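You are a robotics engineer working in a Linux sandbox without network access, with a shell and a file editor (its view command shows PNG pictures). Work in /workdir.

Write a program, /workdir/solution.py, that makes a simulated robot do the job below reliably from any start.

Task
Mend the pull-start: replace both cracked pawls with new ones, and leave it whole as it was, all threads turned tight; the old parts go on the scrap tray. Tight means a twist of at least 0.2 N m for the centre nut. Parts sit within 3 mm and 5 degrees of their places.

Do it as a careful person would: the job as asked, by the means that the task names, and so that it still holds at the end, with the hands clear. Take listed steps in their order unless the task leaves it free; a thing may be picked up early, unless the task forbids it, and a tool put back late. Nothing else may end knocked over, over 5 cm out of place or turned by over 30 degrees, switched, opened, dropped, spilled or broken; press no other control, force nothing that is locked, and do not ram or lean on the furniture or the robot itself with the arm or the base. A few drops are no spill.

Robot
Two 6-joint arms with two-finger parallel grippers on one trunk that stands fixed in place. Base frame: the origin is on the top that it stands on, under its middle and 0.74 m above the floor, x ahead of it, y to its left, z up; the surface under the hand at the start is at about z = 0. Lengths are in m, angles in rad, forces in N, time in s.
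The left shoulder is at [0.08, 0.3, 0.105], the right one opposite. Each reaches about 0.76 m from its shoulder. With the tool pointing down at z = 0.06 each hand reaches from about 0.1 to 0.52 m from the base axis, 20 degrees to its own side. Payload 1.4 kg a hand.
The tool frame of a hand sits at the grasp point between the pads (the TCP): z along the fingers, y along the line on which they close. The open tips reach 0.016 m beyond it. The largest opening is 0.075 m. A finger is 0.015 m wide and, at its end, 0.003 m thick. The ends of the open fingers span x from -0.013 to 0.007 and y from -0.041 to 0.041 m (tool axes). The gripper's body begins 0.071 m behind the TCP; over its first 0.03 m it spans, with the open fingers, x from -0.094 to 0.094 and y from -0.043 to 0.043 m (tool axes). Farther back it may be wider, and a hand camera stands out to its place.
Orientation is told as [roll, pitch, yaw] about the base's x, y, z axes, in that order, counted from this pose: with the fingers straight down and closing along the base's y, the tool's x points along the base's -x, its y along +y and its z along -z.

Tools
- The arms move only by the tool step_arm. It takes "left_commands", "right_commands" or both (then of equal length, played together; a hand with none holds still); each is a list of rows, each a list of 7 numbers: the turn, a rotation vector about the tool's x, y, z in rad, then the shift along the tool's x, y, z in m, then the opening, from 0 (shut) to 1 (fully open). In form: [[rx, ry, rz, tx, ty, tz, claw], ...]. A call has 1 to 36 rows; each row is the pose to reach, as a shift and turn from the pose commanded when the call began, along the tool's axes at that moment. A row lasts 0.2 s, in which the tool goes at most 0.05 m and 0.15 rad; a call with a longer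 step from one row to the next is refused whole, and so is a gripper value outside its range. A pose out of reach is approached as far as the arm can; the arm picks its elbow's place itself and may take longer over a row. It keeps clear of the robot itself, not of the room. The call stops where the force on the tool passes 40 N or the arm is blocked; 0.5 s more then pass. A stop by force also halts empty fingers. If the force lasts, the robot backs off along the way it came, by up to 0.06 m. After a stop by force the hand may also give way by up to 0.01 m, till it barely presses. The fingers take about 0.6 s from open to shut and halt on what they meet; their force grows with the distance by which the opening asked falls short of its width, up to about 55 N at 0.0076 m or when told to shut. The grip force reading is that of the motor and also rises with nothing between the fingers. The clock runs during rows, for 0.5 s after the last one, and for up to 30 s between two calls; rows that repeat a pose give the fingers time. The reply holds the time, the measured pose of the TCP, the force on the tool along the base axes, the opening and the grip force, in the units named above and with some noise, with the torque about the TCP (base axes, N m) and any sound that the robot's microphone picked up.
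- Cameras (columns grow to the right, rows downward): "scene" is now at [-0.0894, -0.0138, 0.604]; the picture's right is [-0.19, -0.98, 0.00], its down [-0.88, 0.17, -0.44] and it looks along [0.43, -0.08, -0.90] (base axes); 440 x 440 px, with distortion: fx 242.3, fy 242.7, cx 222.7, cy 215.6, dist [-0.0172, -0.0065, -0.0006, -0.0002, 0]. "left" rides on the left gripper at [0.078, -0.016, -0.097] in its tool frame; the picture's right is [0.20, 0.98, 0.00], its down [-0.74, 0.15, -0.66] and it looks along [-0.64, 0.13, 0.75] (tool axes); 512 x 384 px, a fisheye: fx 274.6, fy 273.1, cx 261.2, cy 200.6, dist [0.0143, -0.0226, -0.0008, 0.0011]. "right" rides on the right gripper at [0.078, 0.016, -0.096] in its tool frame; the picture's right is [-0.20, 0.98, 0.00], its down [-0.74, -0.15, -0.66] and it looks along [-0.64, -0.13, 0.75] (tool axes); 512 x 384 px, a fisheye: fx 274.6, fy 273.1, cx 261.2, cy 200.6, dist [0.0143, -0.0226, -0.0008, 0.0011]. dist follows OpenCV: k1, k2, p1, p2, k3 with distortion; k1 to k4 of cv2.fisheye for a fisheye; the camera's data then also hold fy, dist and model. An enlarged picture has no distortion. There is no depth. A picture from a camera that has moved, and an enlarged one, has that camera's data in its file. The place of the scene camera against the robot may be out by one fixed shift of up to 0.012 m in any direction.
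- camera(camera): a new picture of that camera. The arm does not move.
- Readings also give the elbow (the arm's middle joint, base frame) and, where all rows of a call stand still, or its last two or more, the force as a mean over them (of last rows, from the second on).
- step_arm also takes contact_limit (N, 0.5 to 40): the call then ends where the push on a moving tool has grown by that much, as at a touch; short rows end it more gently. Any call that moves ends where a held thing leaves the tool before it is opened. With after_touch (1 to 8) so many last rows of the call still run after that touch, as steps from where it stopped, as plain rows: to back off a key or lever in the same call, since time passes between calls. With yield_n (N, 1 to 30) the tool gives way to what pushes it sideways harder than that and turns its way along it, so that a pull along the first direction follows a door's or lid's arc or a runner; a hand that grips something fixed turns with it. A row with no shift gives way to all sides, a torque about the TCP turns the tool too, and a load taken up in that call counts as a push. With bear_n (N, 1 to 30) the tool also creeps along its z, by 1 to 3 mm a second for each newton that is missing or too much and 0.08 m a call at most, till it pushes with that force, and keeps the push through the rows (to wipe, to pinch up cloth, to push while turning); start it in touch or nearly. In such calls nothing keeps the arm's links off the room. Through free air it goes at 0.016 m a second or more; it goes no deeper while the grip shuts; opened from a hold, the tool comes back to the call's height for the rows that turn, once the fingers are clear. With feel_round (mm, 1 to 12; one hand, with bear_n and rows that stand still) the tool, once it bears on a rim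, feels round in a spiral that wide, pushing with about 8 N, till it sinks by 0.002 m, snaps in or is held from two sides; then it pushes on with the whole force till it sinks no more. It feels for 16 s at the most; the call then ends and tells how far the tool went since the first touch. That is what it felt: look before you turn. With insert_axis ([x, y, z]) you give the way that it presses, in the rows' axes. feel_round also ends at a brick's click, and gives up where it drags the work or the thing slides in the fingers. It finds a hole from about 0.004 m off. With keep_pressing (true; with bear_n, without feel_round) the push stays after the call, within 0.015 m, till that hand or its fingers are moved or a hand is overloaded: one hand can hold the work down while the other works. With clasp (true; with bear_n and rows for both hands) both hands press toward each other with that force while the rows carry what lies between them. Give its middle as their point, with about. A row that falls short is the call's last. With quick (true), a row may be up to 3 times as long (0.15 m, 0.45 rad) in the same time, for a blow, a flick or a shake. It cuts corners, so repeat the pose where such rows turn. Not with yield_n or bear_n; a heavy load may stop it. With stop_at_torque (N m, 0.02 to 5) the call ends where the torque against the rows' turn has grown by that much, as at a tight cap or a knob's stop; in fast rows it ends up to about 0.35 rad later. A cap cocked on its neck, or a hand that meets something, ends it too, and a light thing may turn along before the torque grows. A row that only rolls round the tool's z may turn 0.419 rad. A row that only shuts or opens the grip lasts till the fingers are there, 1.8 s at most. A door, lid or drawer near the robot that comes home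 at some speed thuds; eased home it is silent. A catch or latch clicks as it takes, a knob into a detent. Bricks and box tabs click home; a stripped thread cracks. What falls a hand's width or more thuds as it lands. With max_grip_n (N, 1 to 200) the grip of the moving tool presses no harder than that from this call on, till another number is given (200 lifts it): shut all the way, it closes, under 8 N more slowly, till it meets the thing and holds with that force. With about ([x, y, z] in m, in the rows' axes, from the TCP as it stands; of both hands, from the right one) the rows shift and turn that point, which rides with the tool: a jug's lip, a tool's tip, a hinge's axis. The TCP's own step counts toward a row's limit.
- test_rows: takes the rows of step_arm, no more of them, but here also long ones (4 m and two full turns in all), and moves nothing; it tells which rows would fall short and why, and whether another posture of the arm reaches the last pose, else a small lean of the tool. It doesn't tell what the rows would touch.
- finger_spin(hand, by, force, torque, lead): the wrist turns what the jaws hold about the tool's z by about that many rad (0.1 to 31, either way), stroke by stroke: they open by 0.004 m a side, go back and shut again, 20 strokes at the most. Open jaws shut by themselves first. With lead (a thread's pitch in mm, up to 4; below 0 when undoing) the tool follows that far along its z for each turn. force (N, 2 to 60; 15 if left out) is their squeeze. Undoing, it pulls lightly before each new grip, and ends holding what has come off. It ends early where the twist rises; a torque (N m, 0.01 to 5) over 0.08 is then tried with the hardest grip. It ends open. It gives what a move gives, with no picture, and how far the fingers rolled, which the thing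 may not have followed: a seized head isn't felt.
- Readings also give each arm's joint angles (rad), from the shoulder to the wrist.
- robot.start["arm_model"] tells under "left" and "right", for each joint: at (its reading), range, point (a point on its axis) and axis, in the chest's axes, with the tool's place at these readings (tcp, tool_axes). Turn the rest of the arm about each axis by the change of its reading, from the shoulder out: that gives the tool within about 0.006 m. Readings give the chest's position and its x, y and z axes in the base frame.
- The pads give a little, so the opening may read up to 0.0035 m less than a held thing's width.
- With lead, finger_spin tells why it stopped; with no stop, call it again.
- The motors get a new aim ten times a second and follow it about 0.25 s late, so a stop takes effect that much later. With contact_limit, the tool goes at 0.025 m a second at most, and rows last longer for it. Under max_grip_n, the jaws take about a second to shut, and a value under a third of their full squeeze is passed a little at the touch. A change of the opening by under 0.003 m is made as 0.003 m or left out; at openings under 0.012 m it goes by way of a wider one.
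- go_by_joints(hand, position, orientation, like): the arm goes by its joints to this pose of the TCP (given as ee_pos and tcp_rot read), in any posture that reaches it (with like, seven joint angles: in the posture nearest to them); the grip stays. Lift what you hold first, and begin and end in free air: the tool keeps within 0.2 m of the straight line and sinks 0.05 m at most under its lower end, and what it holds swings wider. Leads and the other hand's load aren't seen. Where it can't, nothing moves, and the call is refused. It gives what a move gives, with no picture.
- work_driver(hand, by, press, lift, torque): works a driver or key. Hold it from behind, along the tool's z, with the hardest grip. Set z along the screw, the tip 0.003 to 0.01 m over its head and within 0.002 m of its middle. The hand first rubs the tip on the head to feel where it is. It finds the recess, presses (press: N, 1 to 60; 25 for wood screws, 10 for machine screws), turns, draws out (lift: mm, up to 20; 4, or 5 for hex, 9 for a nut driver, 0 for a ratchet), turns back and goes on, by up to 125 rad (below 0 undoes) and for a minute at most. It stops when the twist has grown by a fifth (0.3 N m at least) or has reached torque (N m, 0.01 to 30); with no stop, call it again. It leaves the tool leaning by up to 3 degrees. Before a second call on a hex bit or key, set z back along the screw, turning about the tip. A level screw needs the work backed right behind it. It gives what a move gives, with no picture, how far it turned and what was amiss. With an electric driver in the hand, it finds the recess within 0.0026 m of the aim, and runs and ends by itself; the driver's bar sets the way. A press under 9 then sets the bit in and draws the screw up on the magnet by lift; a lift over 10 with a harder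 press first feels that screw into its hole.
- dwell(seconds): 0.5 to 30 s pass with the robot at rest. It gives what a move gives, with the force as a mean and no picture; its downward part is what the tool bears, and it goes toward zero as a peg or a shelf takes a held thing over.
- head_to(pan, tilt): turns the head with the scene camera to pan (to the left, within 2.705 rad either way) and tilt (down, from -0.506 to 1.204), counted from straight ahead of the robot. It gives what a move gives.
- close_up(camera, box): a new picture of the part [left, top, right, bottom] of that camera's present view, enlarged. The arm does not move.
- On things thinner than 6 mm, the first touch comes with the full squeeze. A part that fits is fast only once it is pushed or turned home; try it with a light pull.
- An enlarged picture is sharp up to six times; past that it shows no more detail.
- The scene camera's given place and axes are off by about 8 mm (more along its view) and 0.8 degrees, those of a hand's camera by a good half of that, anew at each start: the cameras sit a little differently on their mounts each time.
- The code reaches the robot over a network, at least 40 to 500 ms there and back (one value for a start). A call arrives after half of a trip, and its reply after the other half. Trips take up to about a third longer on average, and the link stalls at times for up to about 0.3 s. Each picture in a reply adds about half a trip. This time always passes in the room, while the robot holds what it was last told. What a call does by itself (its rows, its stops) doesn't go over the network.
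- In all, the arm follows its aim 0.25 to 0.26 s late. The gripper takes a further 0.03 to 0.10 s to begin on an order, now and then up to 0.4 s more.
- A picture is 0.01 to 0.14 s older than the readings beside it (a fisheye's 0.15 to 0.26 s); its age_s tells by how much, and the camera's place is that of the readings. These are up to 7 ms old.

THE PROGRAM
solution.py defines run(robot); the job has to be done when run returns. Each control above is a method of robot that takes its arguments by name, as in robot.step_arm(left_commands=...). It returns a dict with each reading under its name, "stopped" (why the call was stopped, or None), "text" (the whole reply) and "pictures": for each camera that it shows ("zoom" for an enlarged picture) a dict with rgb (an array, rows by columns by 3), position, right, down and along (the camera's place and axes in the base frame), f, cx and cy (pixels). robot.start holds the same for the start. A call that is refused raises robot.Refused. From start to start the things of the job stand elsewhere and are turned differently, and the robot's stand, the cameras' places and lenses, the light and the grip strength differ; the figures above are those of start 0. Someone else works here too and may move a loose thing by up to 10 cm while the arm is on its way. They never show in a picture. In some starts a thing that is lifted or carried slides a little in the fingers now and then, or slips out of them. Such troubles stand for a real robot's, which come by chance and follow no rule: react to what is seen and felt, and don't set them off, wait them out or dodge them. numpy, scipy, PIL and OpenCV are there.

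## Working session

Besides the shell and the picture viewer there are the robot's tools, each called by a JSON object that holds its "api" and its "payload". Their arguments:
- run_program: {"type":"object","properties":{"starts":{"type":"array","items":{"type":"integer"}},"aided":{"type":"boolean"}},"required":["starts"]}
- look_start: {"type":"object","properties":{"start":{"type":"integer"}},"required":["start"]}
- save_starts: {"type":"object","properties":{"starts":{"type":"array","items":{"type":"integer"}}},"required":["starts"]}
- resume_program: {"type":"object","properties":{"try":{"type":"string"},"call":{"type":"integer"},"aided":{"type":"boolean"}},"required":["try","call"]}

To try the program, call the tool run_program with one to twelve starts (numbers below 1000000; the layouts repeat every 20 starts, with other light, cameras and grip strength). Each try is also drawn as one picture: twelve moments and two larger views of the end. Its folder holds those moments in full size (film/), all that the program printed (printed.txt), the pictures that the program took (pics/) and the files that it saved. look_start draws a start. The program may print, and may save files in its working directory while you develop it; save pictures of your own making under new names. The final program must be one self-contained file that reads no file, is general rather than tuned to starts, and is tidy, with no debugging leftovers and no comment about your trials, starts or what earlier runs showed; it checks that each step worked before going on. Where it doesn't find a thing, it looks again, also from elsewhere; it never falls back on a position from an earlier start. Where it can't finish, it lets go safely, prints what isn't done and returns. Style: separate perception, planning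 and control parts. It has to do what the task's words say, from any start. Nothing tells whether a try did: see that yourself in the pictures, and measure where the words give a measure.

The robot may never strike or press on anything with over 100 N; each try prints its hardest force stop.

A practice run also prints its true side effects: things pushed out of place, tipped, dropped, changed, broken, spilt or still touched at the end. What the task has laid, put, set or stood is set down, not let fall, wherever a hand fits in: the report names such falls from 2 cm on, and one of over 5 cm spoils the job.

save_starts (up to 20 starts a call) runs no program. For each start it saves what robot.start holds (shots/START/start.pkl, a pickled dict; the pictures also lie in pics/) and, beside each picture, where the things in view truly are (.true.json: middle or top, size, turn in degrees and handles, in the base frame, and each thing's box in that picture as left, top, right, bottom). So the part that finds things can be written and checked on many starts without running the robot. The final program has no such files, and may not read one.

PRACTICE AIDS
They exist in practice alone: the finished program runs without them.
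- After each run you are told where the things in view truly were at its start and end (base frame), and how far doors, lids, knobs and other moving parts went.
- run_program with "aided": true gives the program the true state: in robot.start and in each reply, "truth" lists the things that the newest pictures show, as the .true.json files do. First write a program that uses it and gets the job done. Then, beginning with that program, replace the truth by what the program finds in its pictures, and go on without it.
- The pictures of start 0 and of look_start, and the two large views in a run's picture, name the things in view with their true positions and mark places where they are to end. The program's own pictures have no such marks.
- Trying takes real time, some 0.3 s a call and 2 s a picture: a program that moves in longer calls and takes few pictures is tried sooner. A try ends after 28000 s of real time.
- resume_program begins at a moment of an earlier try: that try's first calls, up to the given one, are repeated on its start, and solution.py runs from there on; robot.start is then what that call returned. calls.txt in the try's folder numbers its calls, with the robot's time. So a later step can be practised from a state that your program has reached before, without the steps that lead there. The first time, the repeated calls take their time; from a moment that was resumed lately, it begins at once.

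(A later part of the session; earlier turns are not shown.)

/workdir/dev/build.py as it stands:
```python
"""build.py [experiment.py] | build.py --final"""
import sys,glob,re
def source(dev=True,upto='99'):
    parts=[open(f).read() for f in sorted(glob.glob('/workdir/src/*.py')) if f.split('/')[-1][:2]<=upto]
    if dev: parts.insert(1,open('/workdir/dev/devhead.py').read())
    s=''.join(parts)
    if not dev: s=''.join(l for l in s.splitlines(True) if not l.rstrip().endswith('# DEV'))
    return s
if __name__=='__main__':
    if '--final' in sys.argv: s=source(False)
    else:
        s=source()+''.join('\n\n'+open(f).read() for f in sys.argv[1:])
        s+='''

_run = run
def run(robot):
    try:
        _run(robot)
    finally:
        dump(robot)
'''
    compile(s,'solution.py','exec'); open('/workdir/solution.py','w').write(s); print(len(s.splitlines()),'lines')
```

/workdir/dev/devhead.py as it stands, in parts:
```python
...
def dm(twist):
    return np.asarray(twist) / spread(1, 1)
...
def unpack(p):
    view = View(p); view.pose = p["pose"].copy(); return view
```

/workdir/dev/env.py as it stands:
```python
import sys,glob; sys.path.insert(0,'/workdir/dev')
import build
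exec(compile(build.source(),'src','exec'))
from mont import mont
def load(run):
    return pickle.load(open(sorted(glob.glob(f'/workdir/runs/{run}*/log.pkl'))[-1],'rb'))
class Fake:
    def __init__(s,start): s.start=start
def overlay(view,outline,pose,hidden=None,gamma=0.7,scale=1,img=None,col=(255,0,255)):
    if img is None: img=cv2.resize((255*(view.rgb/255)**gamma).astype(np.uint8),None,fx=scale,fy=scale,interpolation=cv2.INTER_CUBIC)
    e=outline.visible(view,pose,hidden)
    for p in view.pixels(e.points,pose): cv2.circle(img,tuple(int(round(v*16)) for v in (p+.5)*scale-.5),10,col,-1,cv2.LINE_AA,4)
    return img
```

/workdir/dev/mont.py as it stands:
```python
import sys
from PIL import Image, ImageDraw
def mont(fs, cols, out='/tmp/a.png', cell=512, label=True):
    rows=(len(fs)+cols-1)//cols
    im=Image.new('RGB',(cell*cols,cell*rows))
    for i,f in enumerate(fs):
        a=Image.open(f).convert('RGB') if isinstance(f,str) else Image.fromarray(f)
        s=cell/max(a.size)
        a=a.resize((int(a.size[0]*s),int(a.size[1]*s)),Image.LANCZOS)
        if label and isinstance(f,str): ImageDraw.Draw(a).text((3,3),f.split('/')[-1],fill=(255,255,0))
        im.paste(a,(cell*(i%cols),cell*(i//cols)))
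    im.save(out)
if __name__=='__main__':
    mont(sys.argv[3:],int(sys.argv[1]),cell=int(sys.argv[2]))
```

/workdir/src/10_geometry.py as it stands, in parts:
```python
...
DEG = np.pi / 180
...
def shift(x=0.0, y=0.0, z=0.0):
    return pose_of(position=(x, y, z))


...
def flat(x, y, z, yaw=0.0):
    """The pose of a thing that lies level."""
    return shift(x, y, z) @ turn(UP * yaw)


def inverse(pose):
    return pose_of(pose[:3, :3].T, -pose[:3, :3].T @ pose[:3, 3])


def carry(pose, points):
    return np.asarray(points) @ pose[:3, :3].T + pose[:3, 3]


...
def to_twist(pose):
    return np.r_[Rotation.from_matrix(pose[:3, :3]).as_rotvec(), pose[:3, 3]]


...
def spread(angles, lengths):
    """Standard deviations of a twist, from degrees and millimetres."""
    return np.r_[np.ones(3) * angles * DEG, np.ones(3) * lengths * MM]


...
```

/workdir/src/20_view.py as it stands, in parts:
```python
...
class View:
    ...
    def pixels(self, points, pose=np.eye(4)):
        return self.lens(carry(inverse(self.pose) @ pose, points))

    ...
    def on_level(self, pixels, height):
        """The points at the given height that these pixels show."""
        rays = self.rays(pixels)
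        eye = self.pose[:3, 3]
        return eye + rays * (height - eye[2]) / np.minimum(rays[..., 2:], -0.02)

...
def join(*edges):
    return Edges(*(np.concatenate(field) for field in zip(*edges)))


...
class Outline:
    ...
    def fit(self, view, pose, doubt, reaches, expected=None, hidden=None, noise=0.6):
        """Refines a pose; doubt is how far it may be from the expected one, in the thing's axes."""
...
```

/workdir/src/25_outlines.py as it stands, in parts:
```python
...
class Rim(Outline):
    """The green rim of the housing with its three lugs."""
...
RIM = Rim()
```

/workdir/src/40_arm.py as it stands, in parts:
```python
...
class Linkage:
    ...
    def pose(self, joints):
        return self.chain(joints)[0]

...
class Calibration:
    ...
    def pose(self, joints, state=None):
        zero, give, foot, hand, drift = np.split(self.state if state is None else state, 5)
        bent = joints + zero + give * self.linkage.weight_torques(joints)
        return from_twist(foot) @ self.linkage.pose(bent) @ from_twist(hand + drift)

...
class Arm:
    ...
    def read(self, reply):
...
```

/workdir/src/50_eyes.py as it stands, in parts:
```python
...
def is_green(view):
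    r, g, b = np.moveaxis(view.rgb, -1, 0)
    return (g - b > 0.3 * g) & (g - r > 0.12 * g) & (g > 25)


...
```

```bash
cd /workdir; cat /tmp/e1.py; python3 - <<'E'
exec(open('dev/env.py').read())
for r in ('007_start2','007_start3'):
    L=load(r)['log']
    P=[e for e in L if e['kind']=='play']
    print(r,len(P),'start',time.strftime('%H:%M:%S',time.gmtime(P[0]['now'])),'end',time.strftime('%H:%M:%S',time.gmtime(P[-1]['now'])),'sum wall',sum(e['wall'] for e in P))
    print([ (round(e['wall'],1),round(e['t'],0)) for e in P])
E
```

```text
def down(x,y,z,yaw): return flat(x,y,z,yaw*DEG)@POINTING_DOWN
def tr(robot,name):
    r=robot.camera(camera='left'); return [(t['centre'],t['yaw']) for t in r['truth'] if name in t['name']]
def run(robot):
    head=Head(robot); H=Housing(head.find_housing())
    L=Arm(robot,'left'); eye=Hand(L,H)
    eye.find_fingers(eye.whole,22)
    x,y=H.pose[:2,3]
    L.move(down(x+0.02,y+0.18,0.11,-45),claw=0.6); eye.look()
    eye.find_fingers(eye.enlarge(carry(L.pose,(0,0,0.004)),0.04),15)
    for j,v in ((0,0.08),(5,0.4),(3,-0.1),(2,-0.06)):
        for sg in (1,-1):
            q0=L.aim.copy(); L.play([q0+np.eye(6)[j]*v*sg*k for k in (1,2,3)],quick=True); a=L.joints.copy(); t=L.reply['time_s']
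            L.read(robot.dwell(seconds=0.5)); note('lag',j,v*sg,(L.aim-a)[j]*1e3,(L.aim-L.joints)[j]*1e3,t)
    bear=np.arctan2(y-0.3,x-0.06)/DEG
    for yaw in (90,0,-100):
        L.move(down(x,y,0.11,bear+yaw)); eye.look()
    L.move(down(x,y,0.108,bear-105),claw=0.5,within=0.0005); eye.look()
    z=0.09; S=105
    L.move(down(x,y,z,bear-S),within=0.0005); eye.look()
    def sweep(x,y,z0,z1,a0,a1,step):
        n=int(abs(a1-a0)*DEG/step)+2; u=np.arange(1,n+1)/n; u=np.interp(u,[0,1/n,1-1/n,1],[0,.5/(n-1),1-.5/(n-1),1])
        return [L.solve(down(x,y,z0+(z1-z0)*k,a0+(a1-a0)*k)) for k in u]
    def led(route):
        way=np.sign(np.diff([L.joints]+route,axis=0)); return list(route+L.neutral+way*(L.lead[1]-L.neutral))
    for k in range(17):
        step=(0.14,0.27,0.40)[k%3]; x,y=H.pose[:2,3]; h0=H.pose.copy(); t0=L.reply['time_s']
        rise=1.25*MM*2*S/360
        aims=[L.aim]*3+led(sweep(x,y,z,z+rise,bear-S,bear+S,step)); z+=rise
        aims+=[aims[-1]]
        L.play(aims,[0.31]*len(aims),quick=True); H.touched=True
        a=dm(to_twist(inverse(down(x,y,z,bear+S))@L.pose)); F=L.force; M=L.moment; g=L.reply['left_grasp_force']
        z0=L.pose[2,3]; up=L.solve(shift(0,0,0.004)@L.pose)
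        L.play(led([up])*2); rose=L.pose[2,3]-z0
        note(k,step,'end',a,'F',F,'M',M,'w',round(L.opening*1e3,1),g,'rose',round(rose*1e3,1),L.force,[l for l in L.reply['text'].split('\n') if not l.startswith(('left','right','chest','head','time'))])
        if rose>0.0028: break
        back=[L.joints+L.neutral]*2+led(sweep(x,y,z,z,bear+S,bear-S,0.40))
        L.play(back+[back[-1]],[0.6]*(len(back)+1),quick=True)
        eye.look(); note('   housing moved',dm(to_twist(inverse(h0)@H.pose))[[2,3,4]],tr(robot,'nut') if k%3==2 else '','dt',L.reply['time_s']-t0)
        x,y=H.pose[:2,3]; L.move(down(x,y,z,bear-S),claw=0.5)
    eye.look(); eye.enlarge((x,y,0.085),0.03)
    L.move(shift(0,0,0.012)@L.pose); eye.look(); eye.enlarge((x,y,0.09),0.03); note(tr(robot,'nut'))
    def lay(px,py,z,yaw):
        L.move(down(px,py,L.pose[2,3],yaw)); eye.look(); L.move(down(px,py,z+0.01,yaw)); eye.look(); eye.enlarge(carry(L.pose,(0,0,0.012)),0.04)
        L.move(down(px,py,z,yaw),pace=0.2); note('laid',L.pose[2,3]-z,L.force); L.set_opening(0.045)
        L.move(down(px,py,z+0.025,yaw)); eye.look(); eye.enlarge((px,py,0.02),0.04); L.move(down(px,py,0.108,yaw))
    lay(x+0.06,y+0.16,0.029,-45)
    for zt,w,lz,px in ((0.0655,0.31,0.0275,0.0),(0.057,0.15,0.031,-0.065)):
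        L.move(down(x,y,0.108,-45),claw=0.55); eye.look(); x,y=H.pose[:2,3]; eye.enlarge((x,y,0.07),0.04)
        L.move(down(x,y,zt+TIP+0.01,-45),within=0.0005); L.move(down(x,y,zt+TIP,-45),within=0.0005); eye.look()
        L.set_opening(0,max_grip_n=20); note('grip',L.opening,L.reply['left_grasp_force']); eye.look(); eye.enlarge((x,y,0.066),0.04)
        L.move(down(x,y,0.108,-45),pace=0.15); H.touched=True; eye.look(); eye.enlarge((x,y,0.085),0.04)
        lay(x+px,y+0.17,lz,-45)
    for yaw in (-105,-45,20,70):
        L.move(down(x,y,0.108,yaw),claw=1); eye.look(); eye.enlarge((x,y,0.055),0.06)
007_start2 128 start 09:47:15 end 11:43:35 sum wall 6066.224359035492
[(84.5, 4.0), (50.7, 7.0), (42.9, 10.0), (46.7, 13.0), (41.2, 16.0), (37.0, 19.0), (25.5, 22.0), (31.6, 25.0), (25.8, 28.0), (94.2, 34.0), (50.0, 37.0), (95.2, 42.0), (70.1, 47.0), (27.5, 49.0), (26.1, 51.0), (31.7, 53.0), (24.0, 55.0), (24.6, 57.0), (94.3, 62.0), (66.7, 66.0), (22.7, 68.0), (58.2, 71.0), (30.1, 74.0), (70.1, 78.0), (16.4, 80.0), (27.0, 81.0), (70.1, 85.0), (33.8, 87.0), (86.9, 92.0), (28.8, 93.0), (77.5, 97.0), (42.1, 100.0), (114.3, 105.0), (82.2, 108.0), (24.8, 110.0), (64.0, 114.0), (37.6, 116.0), (104.0, 121.0), (24.6, 122.0), (24.0, 123.0), (60.0, 127.0), (31.0, 130.0), (62.3, 134.0), (18.8, 135.0), (47.1, 139.0), (26.9, 142.0), (75.6, 147.0), (44.6, 151.0), (14.2, 152.0), (39.7, 156.0), (19.2, 159.0), (45.9, 163.0), (10.7, 164.0), (15.1, 166.0), (35.6, 170.0), (21.2, 172.0), (42.2, 176.0), (15.1, 178.0), (43.4, 181.0), (54.6, 185.0), (137.2, 189.0), (108.1, 193.0), (30.2, 194.0), (91.3, 198.0), (44.2, 201.0), (114.5, 206.0), (25.1, 207.0), (30.5, 208.0), (75.4, 212.0), (36.9, 214.0), (96.6, 219.0), (31.1, 220.0), (92.0, 224.0), (41.3, 227.0), (112.9, 232.0), (92.1, 236.0), (31.7, 237.0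), (74.3, 241.0), (35.4, 243.0), (96.7, 248.0), (24.6, 249.0), (28.0, 251.0), (68.7, 254.0), (38.5, 257.0), (86.5, 261.0), (30.2, 262.0), (28.2, 266.0), (63.7, 272.0), (30.4, 274.0), (32.6, 277.0), (33.4, 281.0), (25.3, 282.0), (27.8, 284.0), (30.6, 287.0), (62.4, 291.0), (39.4, 294.0), (32.9, 296.0), (37.3, 297.0), (33.3, 299.0), (33.9, 301.0), (30.9, 303.0), (30.3, 304.0), (44.2, 308.0), (51.7, 312.0), (66.1, 316.0), (40.5, 319.0), (36.5, 322.0), (32.8, 324.0), (35.1, 326.0), (38.5, 329.0), (69.7, 333.0), (39.9, 336.0), (32.1, 338.0), (30.9, 340.0), (34.6, 341.0), (26.3, 343.0), (42.9, 347.0), (53.7, 351.0), (65.4, 356.0), (39.3, 359.0), (42.0, 362.0), (28.4, 364.0), (29.9, 366.0), (36.3, 369.0), (42.4, 372.0), (39.5, 377.0), (38.6, 382.0), (29.4, 386.0)]
007_start3 123 start 09:46:38 end 10:02:00 sum wall 792.7643191814423
[(3.3, 3.0), (2.0, 4.0), (1.9, 7.0), (2.1, 9.0), (1.8, 11.0), (1.9, 13.0), (2.3, 16.0), (3.0, 18.0), (2.1, 20.0), (7.7, 26.0), (2.7, 27.0), (7.4, 31.0), (7.2, 35.0), (2.7, 37.0), (3.0, 38.0), (2.3, 40.0), (2.1, 41.0), (2.6, 42.0), (3.3, 44.0), (2.0, 45.0), (2.8, 47.0), (2.3, 48.0), (3.6, 49.0), (2.3, 51.0), (2.8, 52.0), (2.6, 54.0), (2.9, 55.0), (19.4, 59.0), (19.4, 63.0), (5.9, 64.0), (10.6, 67.0), (3.4, 69.0), (22.9, 73.0), (4.9, 74.0), (4.9, 75.0), (7.0, 78.0), (3.0, 80.0), (21.0, 84.0), (7.6, 85.0), (10.4, 88.0), (3.6, 90.0), (24.5, 94.0), (18.7, 98.0), (6.2, 98.0), (10.1, 102.0), (4.5, 104.0), (22.8, 108.0), (4.1, 109.0), (5.2, 110.0), (10.1, 113.0), (3.3, 115.0), (16.6, 119.0), (5.5, 120.0), (8.9, 123.0), (2.8, 125.0), (18.5, 129.0), (15.9, 133.0), (3.9, 134.0), (6.5, 137.0), (3.0, 139.0), (21.1, 143.0), (4.0, 144.0), (5.4, 145.0), (9.3, 148.0), (3.3, 150.0), (15.1, 154.0), (4.7, 155.0), (6.6, 158.0), (3.4, 160.0), (20.3, 164.0), (14.8, 167.0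), (4.5, 168.0), (7.9, 172.0), (2.8, 173.0), (20.6, 178.0), (2.8, 179.0), (2.7, 180.0), (4.3, 181.0), (12.8, 186.0), (4.6, 187.0), (4.5, 189.0), (3.8, 191.0), (1.7, 192.0), (2.3, 194.0), (3.2, 196.0), (5.2, 198.0), (2.0, 200.0), (1.8, 201.0), (2.6, 203.0), (2.4, 204.0), (3.2, 206.0), (4.2, 207.0), (4.4, 208.0), (4.1, 210.0), (4.6, 211.0), (3.9, 213.0), (3.5, 214.0), (6.4, 216.0), (8.3, 219.0), (8.1, 222.0), (6.5, 224.0), (6.4, 226.0), (5.5, 227.0), (3.5, 229.0), (4.0, 230.0), (6.0, 233.0), (3.6, 235.0), (4.2, 236.0), (3.7, 237.0), (4.2, 239.0), (3.8, 240.0), (7.2, 243.0), (9.3, 246.0), (8.3, 249.0), (5.0, 250.0), (7.5, 252.0), (4.1, 254.0), (1.9, 255.0), (4.2, 257.0), (6.6, 260.0), (7.5, 263.0), (5.5, 266.0), (5.7, 269.0)]
```

```bash
cd /workdir; cat dev/mont.py; python3 - <<'E'
exec(open('dev/env.py').read())
for r in ('007_start2','007_start3'):
    L=load(r)['log']
    V=[e for e in L if e['kind']=='view']
    print(r,[(i,e['name'],e['view']['rgb'].shape[:2],'Z' if 'joints' not in e else 'W') for i,e in enumerate(V)][-48:])
L=load('007_start3')['log']
V=[e for e in L if e['kind']=='view']
Z=[e['view']['rgb'] for e in V if 'joints' not in e]
print(len(Z))
mont([cv2.resize(z,(400,400)) for z in Z[2:]],5)
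E
```

```text
import sys
from PIL import Image, ImageDraw
def mont(fs, cols, out='/tmp/a.png', cell=512, label=True):
    rows=(len(fs)+cols-1)//cols
    im=Image.new('RGB',(cell*cols,cell*rows))
    for i,f in enumerate(fs):
        a=Image.open(f).convert('RGB') if isinstance(f,str) else Image.fromarray(f)
        s=cell/max(a.size)
        a=a.resize((int(a.size[0]*s),int(a.size[1]*s)),Image.LANCZOS)
        if label and isinstance(f,str): ImageDraw.Draw(a).text((3,3),f.split('/')[-1],fill=(255,255,0))
        im.paste(a,(cell*(i%cols),cell*(i//cols)))
    im.save(out)
if __name__=='__main__':
    mont(sys.argv[3:],int(sys.argv[1]),cell=int(sys.argv[2]))
007_start2 [(15, 'left', (384, 512), 'W'), (16, 'left', (384, 512), 'W'), (17, 'left', (384, 512), 'W'), (18, 'left', (384, 512), 'W'), (19, 'left', (384, 512), 'W'), (20, 'left', (384, 512), 'W'), (21, 'left', (384, 512), 'W'), (22, 'left', (384, 512), 'W'), (23, 'left', (512, 512), 'Z'), (24, 'left', (384, 512), 'W'), (25, 'left', (512, 512), 'Z'), (26, 'left', (384, 512), 'W'), (27, 'left', (384, 512), 'W'), (28, 'left', (512, 512), 'Z'), (29, 'left', (384, 512), 'W'), (30, 'left', (512, 512), 'Z'), (31, 'left', (384, 512), 'W'), (32, 'left', (512, 512), 'Z'), (33, 'left', (384, 512), 'W'), (34, 'left', (384, 512), 'W'), (35, 'left', (512, 512), 'Z'), (36, 'left', (384, 512), 'W'), (37, 'left', (512, 512), 'Z'), (38, 'left', (384, 512), 'W'), (39, 'left', (384, 512), 'W'), (40, 'left', (512, 512), 'Z'), (41, 'left', (384, 512), 'W'), (42, 'left', (512, 512), 'Z'), (43, 'left', (384, 512), 'W'), (44, 'left', (512, 512), 'Z'), (45, 'left', (384, 512), 'W'), (46, 'left', (384, 512), 'W'), (47, 'left', (512, 512), 'Z'), (48, 'left', (384, 512), 'W'), (49, 'left', (512, 512), 'Z'), (50, 'left', (384, 512), 'W'), (51, 'left',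 (384, 512), 'W'), (52, 'left', (512, 512), 'Z'), (53, 'left', (384, 512), 'W'), (54, 'left', (512, 512), 'Z'), (55, 'left', (384, 512), 'W'), (56, 'left', (512, 512), 'Z'), (57, 'left', (384, 512), 'W'), (58, 'left', (512, 512), 'Z'), (59, 'left', (384, 512), 'W'), (60, 'left', (512, 512), 'Z'), (61, 'left', (384, 512), 'W'), (62, 'left', (512, 512), 'Z')]
007_start3 [(11, 'left', (384, 512), 'W'), (12, 'left', (384, 512), 'W'), (13, 'left', (384, 512), 'W'), (14, 'left', (384, 512), 'W'), (15, 'left', (384, 512), 'W'), (16, 'left', (384, 512), 'W'), (17, 'left', (384, 512), 'W'), (18, 'left', (384, 512), 'W'), (19, 'left', (512, 512), 'Z'), (20, 'left', (384, 512), 'W'), (21, 'left', (512, 512), 'Z'), (22, 'left', (384, 512), 'W'), (23, 'left', (384, 512), 'W'), (24, 'left', (512, 512), 'Z'), (25, 'left', (384, 512), 'W'), (26, 'left', (512, 512), 'Z'), (27, 'left', (384, 512), 'W'), (28, 'left', (512, 512), 'Z'), (29, 'left', (384, 512), 'W'), (30, 'left', (384, 512), 'W'), (31, 'left', (512, 512), 'Z'), (32, 'left', (384, 512), 'W'), (33, 'left', (512, 512), 'Z'), (34, 'left', (384, 512), 'W'), (35, 'left', (384, 512), 'W'), (36, 'left', (512, 512), 'Z'), (37, 'left', (384, 512), 'W'), (38, 'left', (512, 512), 'Z'), (39, 'left', (384, 512), 'W'), (40, 'left', (512, 512), 'Z'), (41, 'left', (384, 512), 'W'), (42, 'left', (384, 512), 'W'), (43, 'left', (512, 512), 'Z'), (44, 'left', (384, 512), 'W'), (45, 'left', (512, 512), 'Z'), (46, 'left', (384, 512), 'W'), (47, 'left', (384, 512), 'W'), (48, 'left', (512, 512), 'Z'), (49, 'left', (384, 512), 'W'), (50, 'left', (512, 512), 'Z'), (51, 'left', (384, 512), 'W'), (52, 'left', (512, 512), 'Z'), (53, 'left', (384, 512), 'W'), (54, 'left', (512, 512), 'Z'), (55, 'left', (384, 512), 'W'), (56, 'left', (512, 512), 'Z'), (57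, 'left', (384, 512), 'W'), (58, 'left', (512, 512), 'Z')]
20
```

View /tmp/a.png

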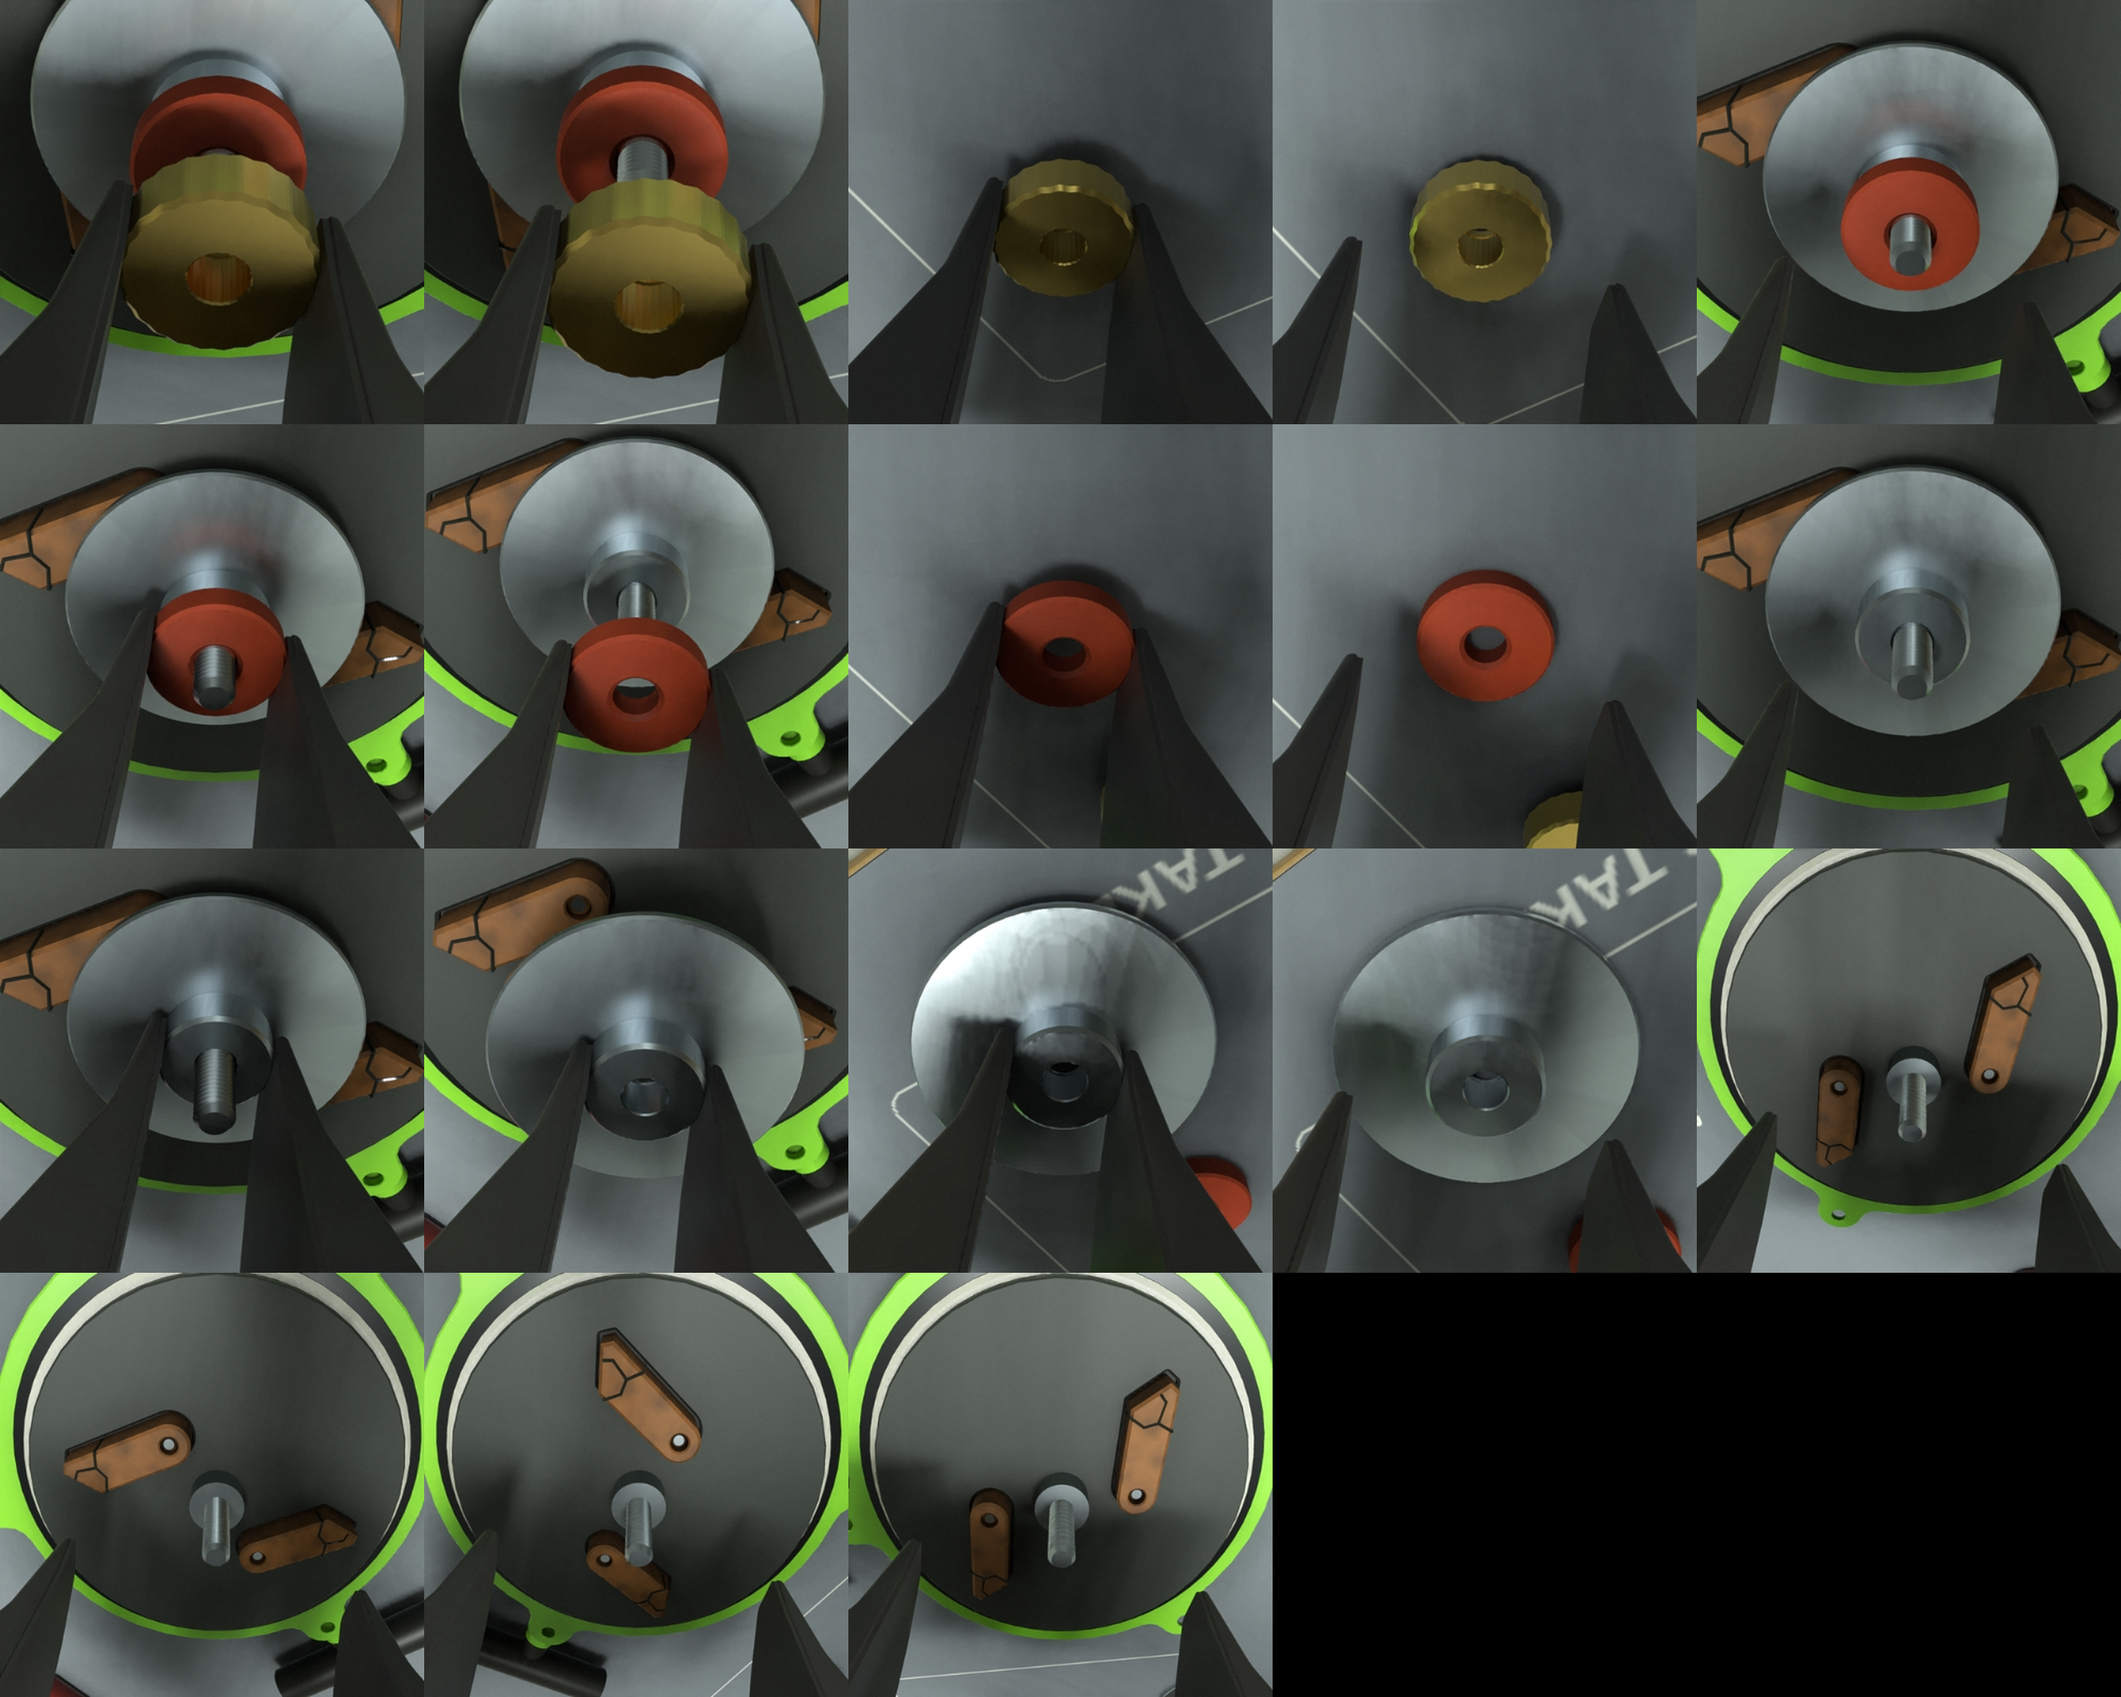

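```bash
cd /workdir; cat >> dev/env.py <<'E'
def rectify(view,pose,xs,ys,res=0.1e-3,gamma=0.7,grid=None):
    X,Y=np.meshgrid(np.arange(xs[0],xs[1],res),np.arange(ys[1],ys[0],-res))
    P=view.pixels(np.stack([X,Y,0*X],-1),pose).astype(np.float32)
    img=cv2.remap((255*(view.rgb/255)**gamma).astype(np.uint8),P[...,0],P[...,1],cv2.INTER_CUBIC)
    if grid:
        for gx in np.arange(np.ceil(xs[0]/grid)*grid,xs[1],grid):
            for gy in np.arange(np.ceil(ys[0]/grid)*grid,ys[1],grid):
                cv2.circle(img,(int(round((gx-xs[0])/res)),int(round((ys[1]-gy)/res))),2 if abs(gx)>1e-9 and abs(gy)>1e-9 else 3,(0,255,255),-1)
    return img
def views(run):
    return [(unpack(e['view']),e) for e in load(run)['log'] if e['kind']=='view']
E
python3 - <<'E'
exec(open('dev/env.py').read())
import json
ims=[]
for r in ('007_start3',):
    V=views(r)
    for k in (-7,-5,-3,-1):
        w,z=V[k-1][0],V[k][0]
        # housing from the whole picture
        pts=w.on_level(np.argwhere(is_green(w))[:,::-1],Rim.height)
        c=carry(w.pose@inverse(V[k-1][1]['mount']),(0,0,0))
        best=max((RIM.fit(w,flat(c[0],c[1],0,a*DEG),spread(3,5),(9,6,4,2.5,1.5)) for a in (-4,0,4)),key=lambda f:f.count)
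        H=best.pose; print(dm(to_twist(H)),best.support)
        ims.append(rectify(z,H@shift(0,0,0.053),(-0.045,0.045),(-0.045,0.045),0.09e-3,grid=0.005))
mont(ims,2,cell=1000)
E
grep -i pawl runs/007_start3/*.txt | head
```

```text
[  0.1   -0.02   2.62 326.32  54.75   0.06] 0.9718875502008032
[  0.01   0.04   2.64 326.26  54.73   0.02] 0.967479674796748
[ -0.08   0.06   2.63 326.27  54.69   0.05] 0.944
[ -0.03  -0.01   2.62 326.3   54.69   0.02] 0.9262295081967213
```

View /tmp/a.png

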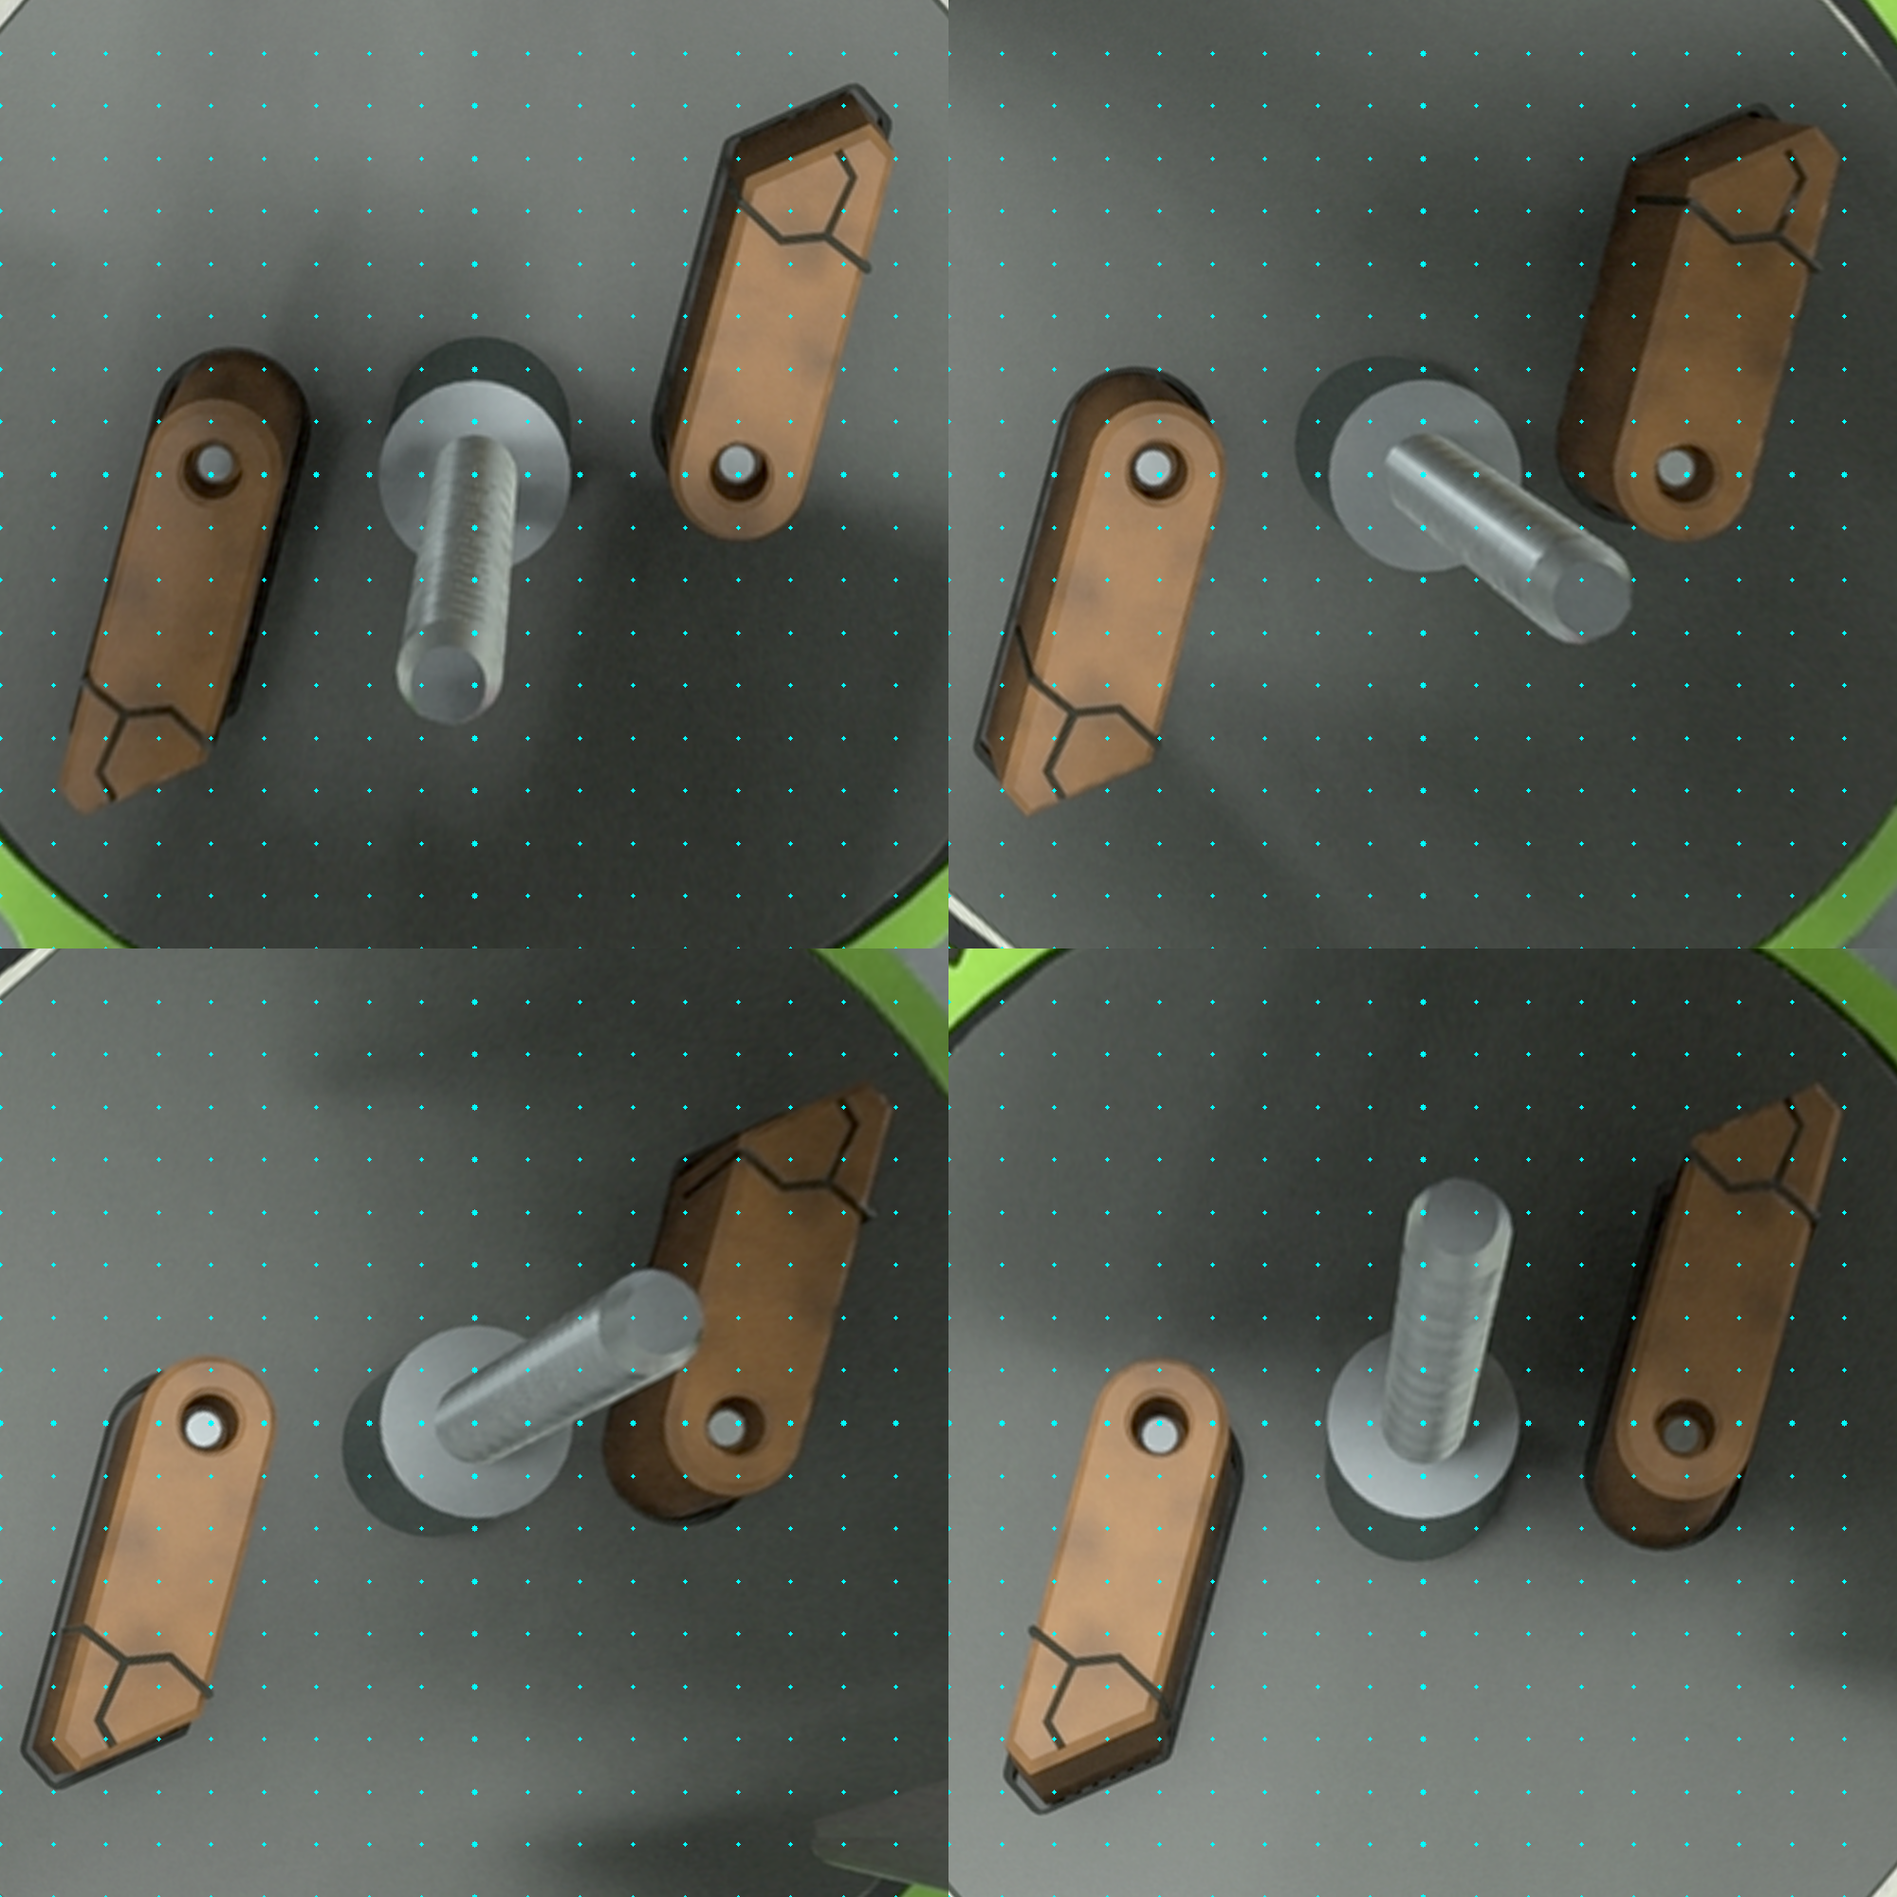

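```bash
cd /workdir; python3 - <<'E'
exec(open('dev/env.py').read())
import json
print(json.load(open(glob.glob('shots/0/pics/*scene*.true.json')[0])) if 0 else '')
for s in range(20):
    T=json.load(open(glob.glob(f'shots/{s}/pics/*scene*.true.json')[0]))
    T=T if isinstance(T,list) else T.get('things',T)
    if s==0: 
        for t in T: print(t)
    print(s,' | '.join(f"{t['name'][:9]} {np.round(np.array(t.get('centre',t.get('top')))*1000).astype(int)} {t.get('yaw')}" for t in T if any(k in t['name'] for k in ('new','tray','nut','basket'))))
E
```

```text
{'name': 'white pawl', 'centre': [0.255, -0.03, 0.017], 'size': [0.041, 0.013, 0.012], 'yaw': 138.0, 'tilt': 0, 'foot_top_z': [0.011, 0.023], 'box': [201, 190, 211, 202]}
{'name': 'white pawl', 'centre': [0.175, -0.058, 0.017], 'size': [0.041, 0.013, 0.012], 'yaw': -99.0, 'tilt': 0, 'foot_top_z': [0.011, 0.023], 'box': [213, 218, 230, 224]}
{'name': 'pawl retainer', 'centre': [0.265, 0.1, 0.059], 'size': [0.064, 0.064, 0.012], 'yaw': -90.0, 'tilt': 0, 'foot_top_z': [0.053, 0.065], 'box': [143, 184, 168, 205]}
{'name': 'friction washer', 'centre': [0.265, 0.1, 0.068], 'size': [0.028, 0.027, 0.007], 'yaw': -90.0, 'tilt': 0, 'foot_top_z': [0.065, 0.072], 'box': [149, 189, 160, 196]}
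{'name': 'centre nut', 'centre': [0.265, 0.1, 0.079], 'size': [0.028, 0.027, 0.014], 'yaw': -90.0, 'tilt': 0, 'foot_top_z': [0.072, 0.086], 'box': [147, 183, 159, 195]}
{'name': 'cracked pawl', 'centre': [0.236, 0.086, 0.047], 'size': [0.041, 0.013, 0.012], 'yaw': -105.0, 'tilt': 0, 'foot_top_z': [0.041, 0.053], 'box': [155, 202, 170, 208]}
{'name': 'cracked pawl', 'centre': [0.294, 0.114, 0.047], 'size': [0.041, 0.013, 0.012], 'yaw': 75.0, 'tilt': 0, 'foot_top_z': [0.041, 0.053]}
{'name': 'scrap tray', 'centre': [0.405, -0.101, 0.024], 'size': [0.12, 0.09, 0.026], 'yaw': -102.0, 'tilt': 0, 'foot_top_z': [0.011, 0.037], 'box': [201, 135, 242, 164]}
{'name': 'blue t-shirt', 'centre': [0.326, -0.417, 0.05], 'corners': [[0.208, -0.463, 0.013], [0.413, -0.503, 0.071], [0.428, -0.321, 0.019], [0.231, -0.336, 0.009]], 'top_z': 0.145, 'own_corners': [[0.369, -0.318, 0.006], [0.35, -0.35, 0.005], [0.286, -0.32, 0.034], [0.301, -0.32, 0.008]], 'lies_open': 0.12, 'neck': [0.305, -0.475, 0.082], 'box': [294, 110, 339, 187]}
{'name': 'washing basket', 'centre': [0.32, -0.42, 0.045], 'size': [0.3, 0.23, 0.09], 'yaw': 0.0, 'tilt': 0, 'foot_top_z': [0.0, 0.09], 'box': [280, 102, 401, 208]}
{'name': 'pull-start job board', 'centre': [0.3, 0.1, 0.005], 'size': [0.72, 0.31, 0.01], 'yaw': -90.0, 'tilt': 0, 'foot_top_z': [0.0, 0.011], 'box': [18, 134, 297, 270]}
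{'name': 'pull-start', 'centre': [0.291, 0.1, 0.046], 'size': [0.162, 0.204, 0.071], 'yaw': -90.0, 'tilt': 0, 'foot_top_z': [0.011, 0.082], 'box': [127, 160, 190, 225]}
{'name': 'pull-start leaflet', 'centre': [0.576, 0.096, 0.133], 'size': [0.42, 0.193, 0.265], 'yaw': -89.0, 'tilt': 0, 'foot_top_z': [0.0, 0.265], 'box': [38, 18, 221, 156]}
0 centre nu [265 100  79] -90.0 | scrap tra [ 405 -101   24] -102.0 | washing b [ 320 -420   45] 0.0
1 centre nu [265 100  79] -90.0 | scrap tra [ 383 -112   24] 178.0 | washing b [ 320 -420   45] 0.0
2 centre nu [265 150  79] -90.0 | scrap tra [382 -46  24] 45.0 | washing b [ 320 -370   45] 0.0
3 centre nu [315  50  79] -90.0 | scrap tra [ 411 -147   24] 95.0 | washing b [ 370 -470   45] 0.0
4 centre nu [315  50  79] -90.0 | scrap tra [ 425 -155   24] -90.0 | washing b [ 370 -470   45] 0.0
5 centre nu [265  50  79] -90.0 | scrap tra [ 375 -155   24] -90.0 | washing b [ 320 -470   45] 0.0
6 centre nu [265 100  79] -90.0 | scrap tra [394 -98  24] -80.0 | washing b [ 320 -420   45] 0.0
7 centre nu [265 100  79] -90.0 | scrap tra [ 356 -103   24] -66.0 | washing b [ 320 -420   45] 0.0
8 centre nu [265 100  79] -90.0 | scrap tra [363 -94  24] 142.0 | washing b [ 320 -420   45] 0.0
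9 centre nu [315 100  79] -90.0 | scrap tra [461 -87  24] -95.0 | washing b [ 370 -420   45] 0.0
10 centre nu [265 100  79] -90.0 | scrap tra [366 -99  24] 103.0 | washing b [ 320 -420   45] 0.0
11 centre nu [265 100  79] -90.0 | scrap tra [ 411 -118   24] -106.0 | washing b [ 320 -420   45] 0.0
12 centre nu [315 150  79] -90.0 | scrap tra [425 -55  24] -90.0 | washing b [ 370 -370   45] 0.0
13 centre nu [265 100  79] -90.0 | scrap tra [ 375 -105   24] -90.0 | washing b [ 320 -420   45] 0.0
14 centre nu [265 100  79] -90.0 | scrap tra [ 375 -105   24] -90.0 | washing b [ 320 -420   45] 0.0
15 centre nu [265 100  79] -90.0 | scrap tra [ 325 -104   24] 152.0 | washing b [ 320 -420   45] 0.0
16 centre nu [265 100  79] -90.0 | scrap tra [ 375 -105   24] -90.0 | washing b [ 320 -420   45] 0.0
17 centre nu [315  50  79] -90.0 | scrap tra [ 439 -140   24] -37.0 | washing b [ 370 -470   45] 0.0
18 centre nu [265 150  79] -90.0 | scrap tra [335 -66  24] -111.0 | washing b [ 320 -370   45] 0.0
19 centre nu [265 100  79] -90.0 | scrap tra [ 375 -105   24] -90.0 | washing b [ 320 -420   45] 0.0
```

```bash
cd /workdir; python3 dev/mont.py 5 400 $(for s in 0 1 2 3 4 5 6 7 8 9 10 11 12 13 14 15 16 17 18 19; do ls shots/$s/pics/*scene.png; done)
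```

```text
(no output)
```

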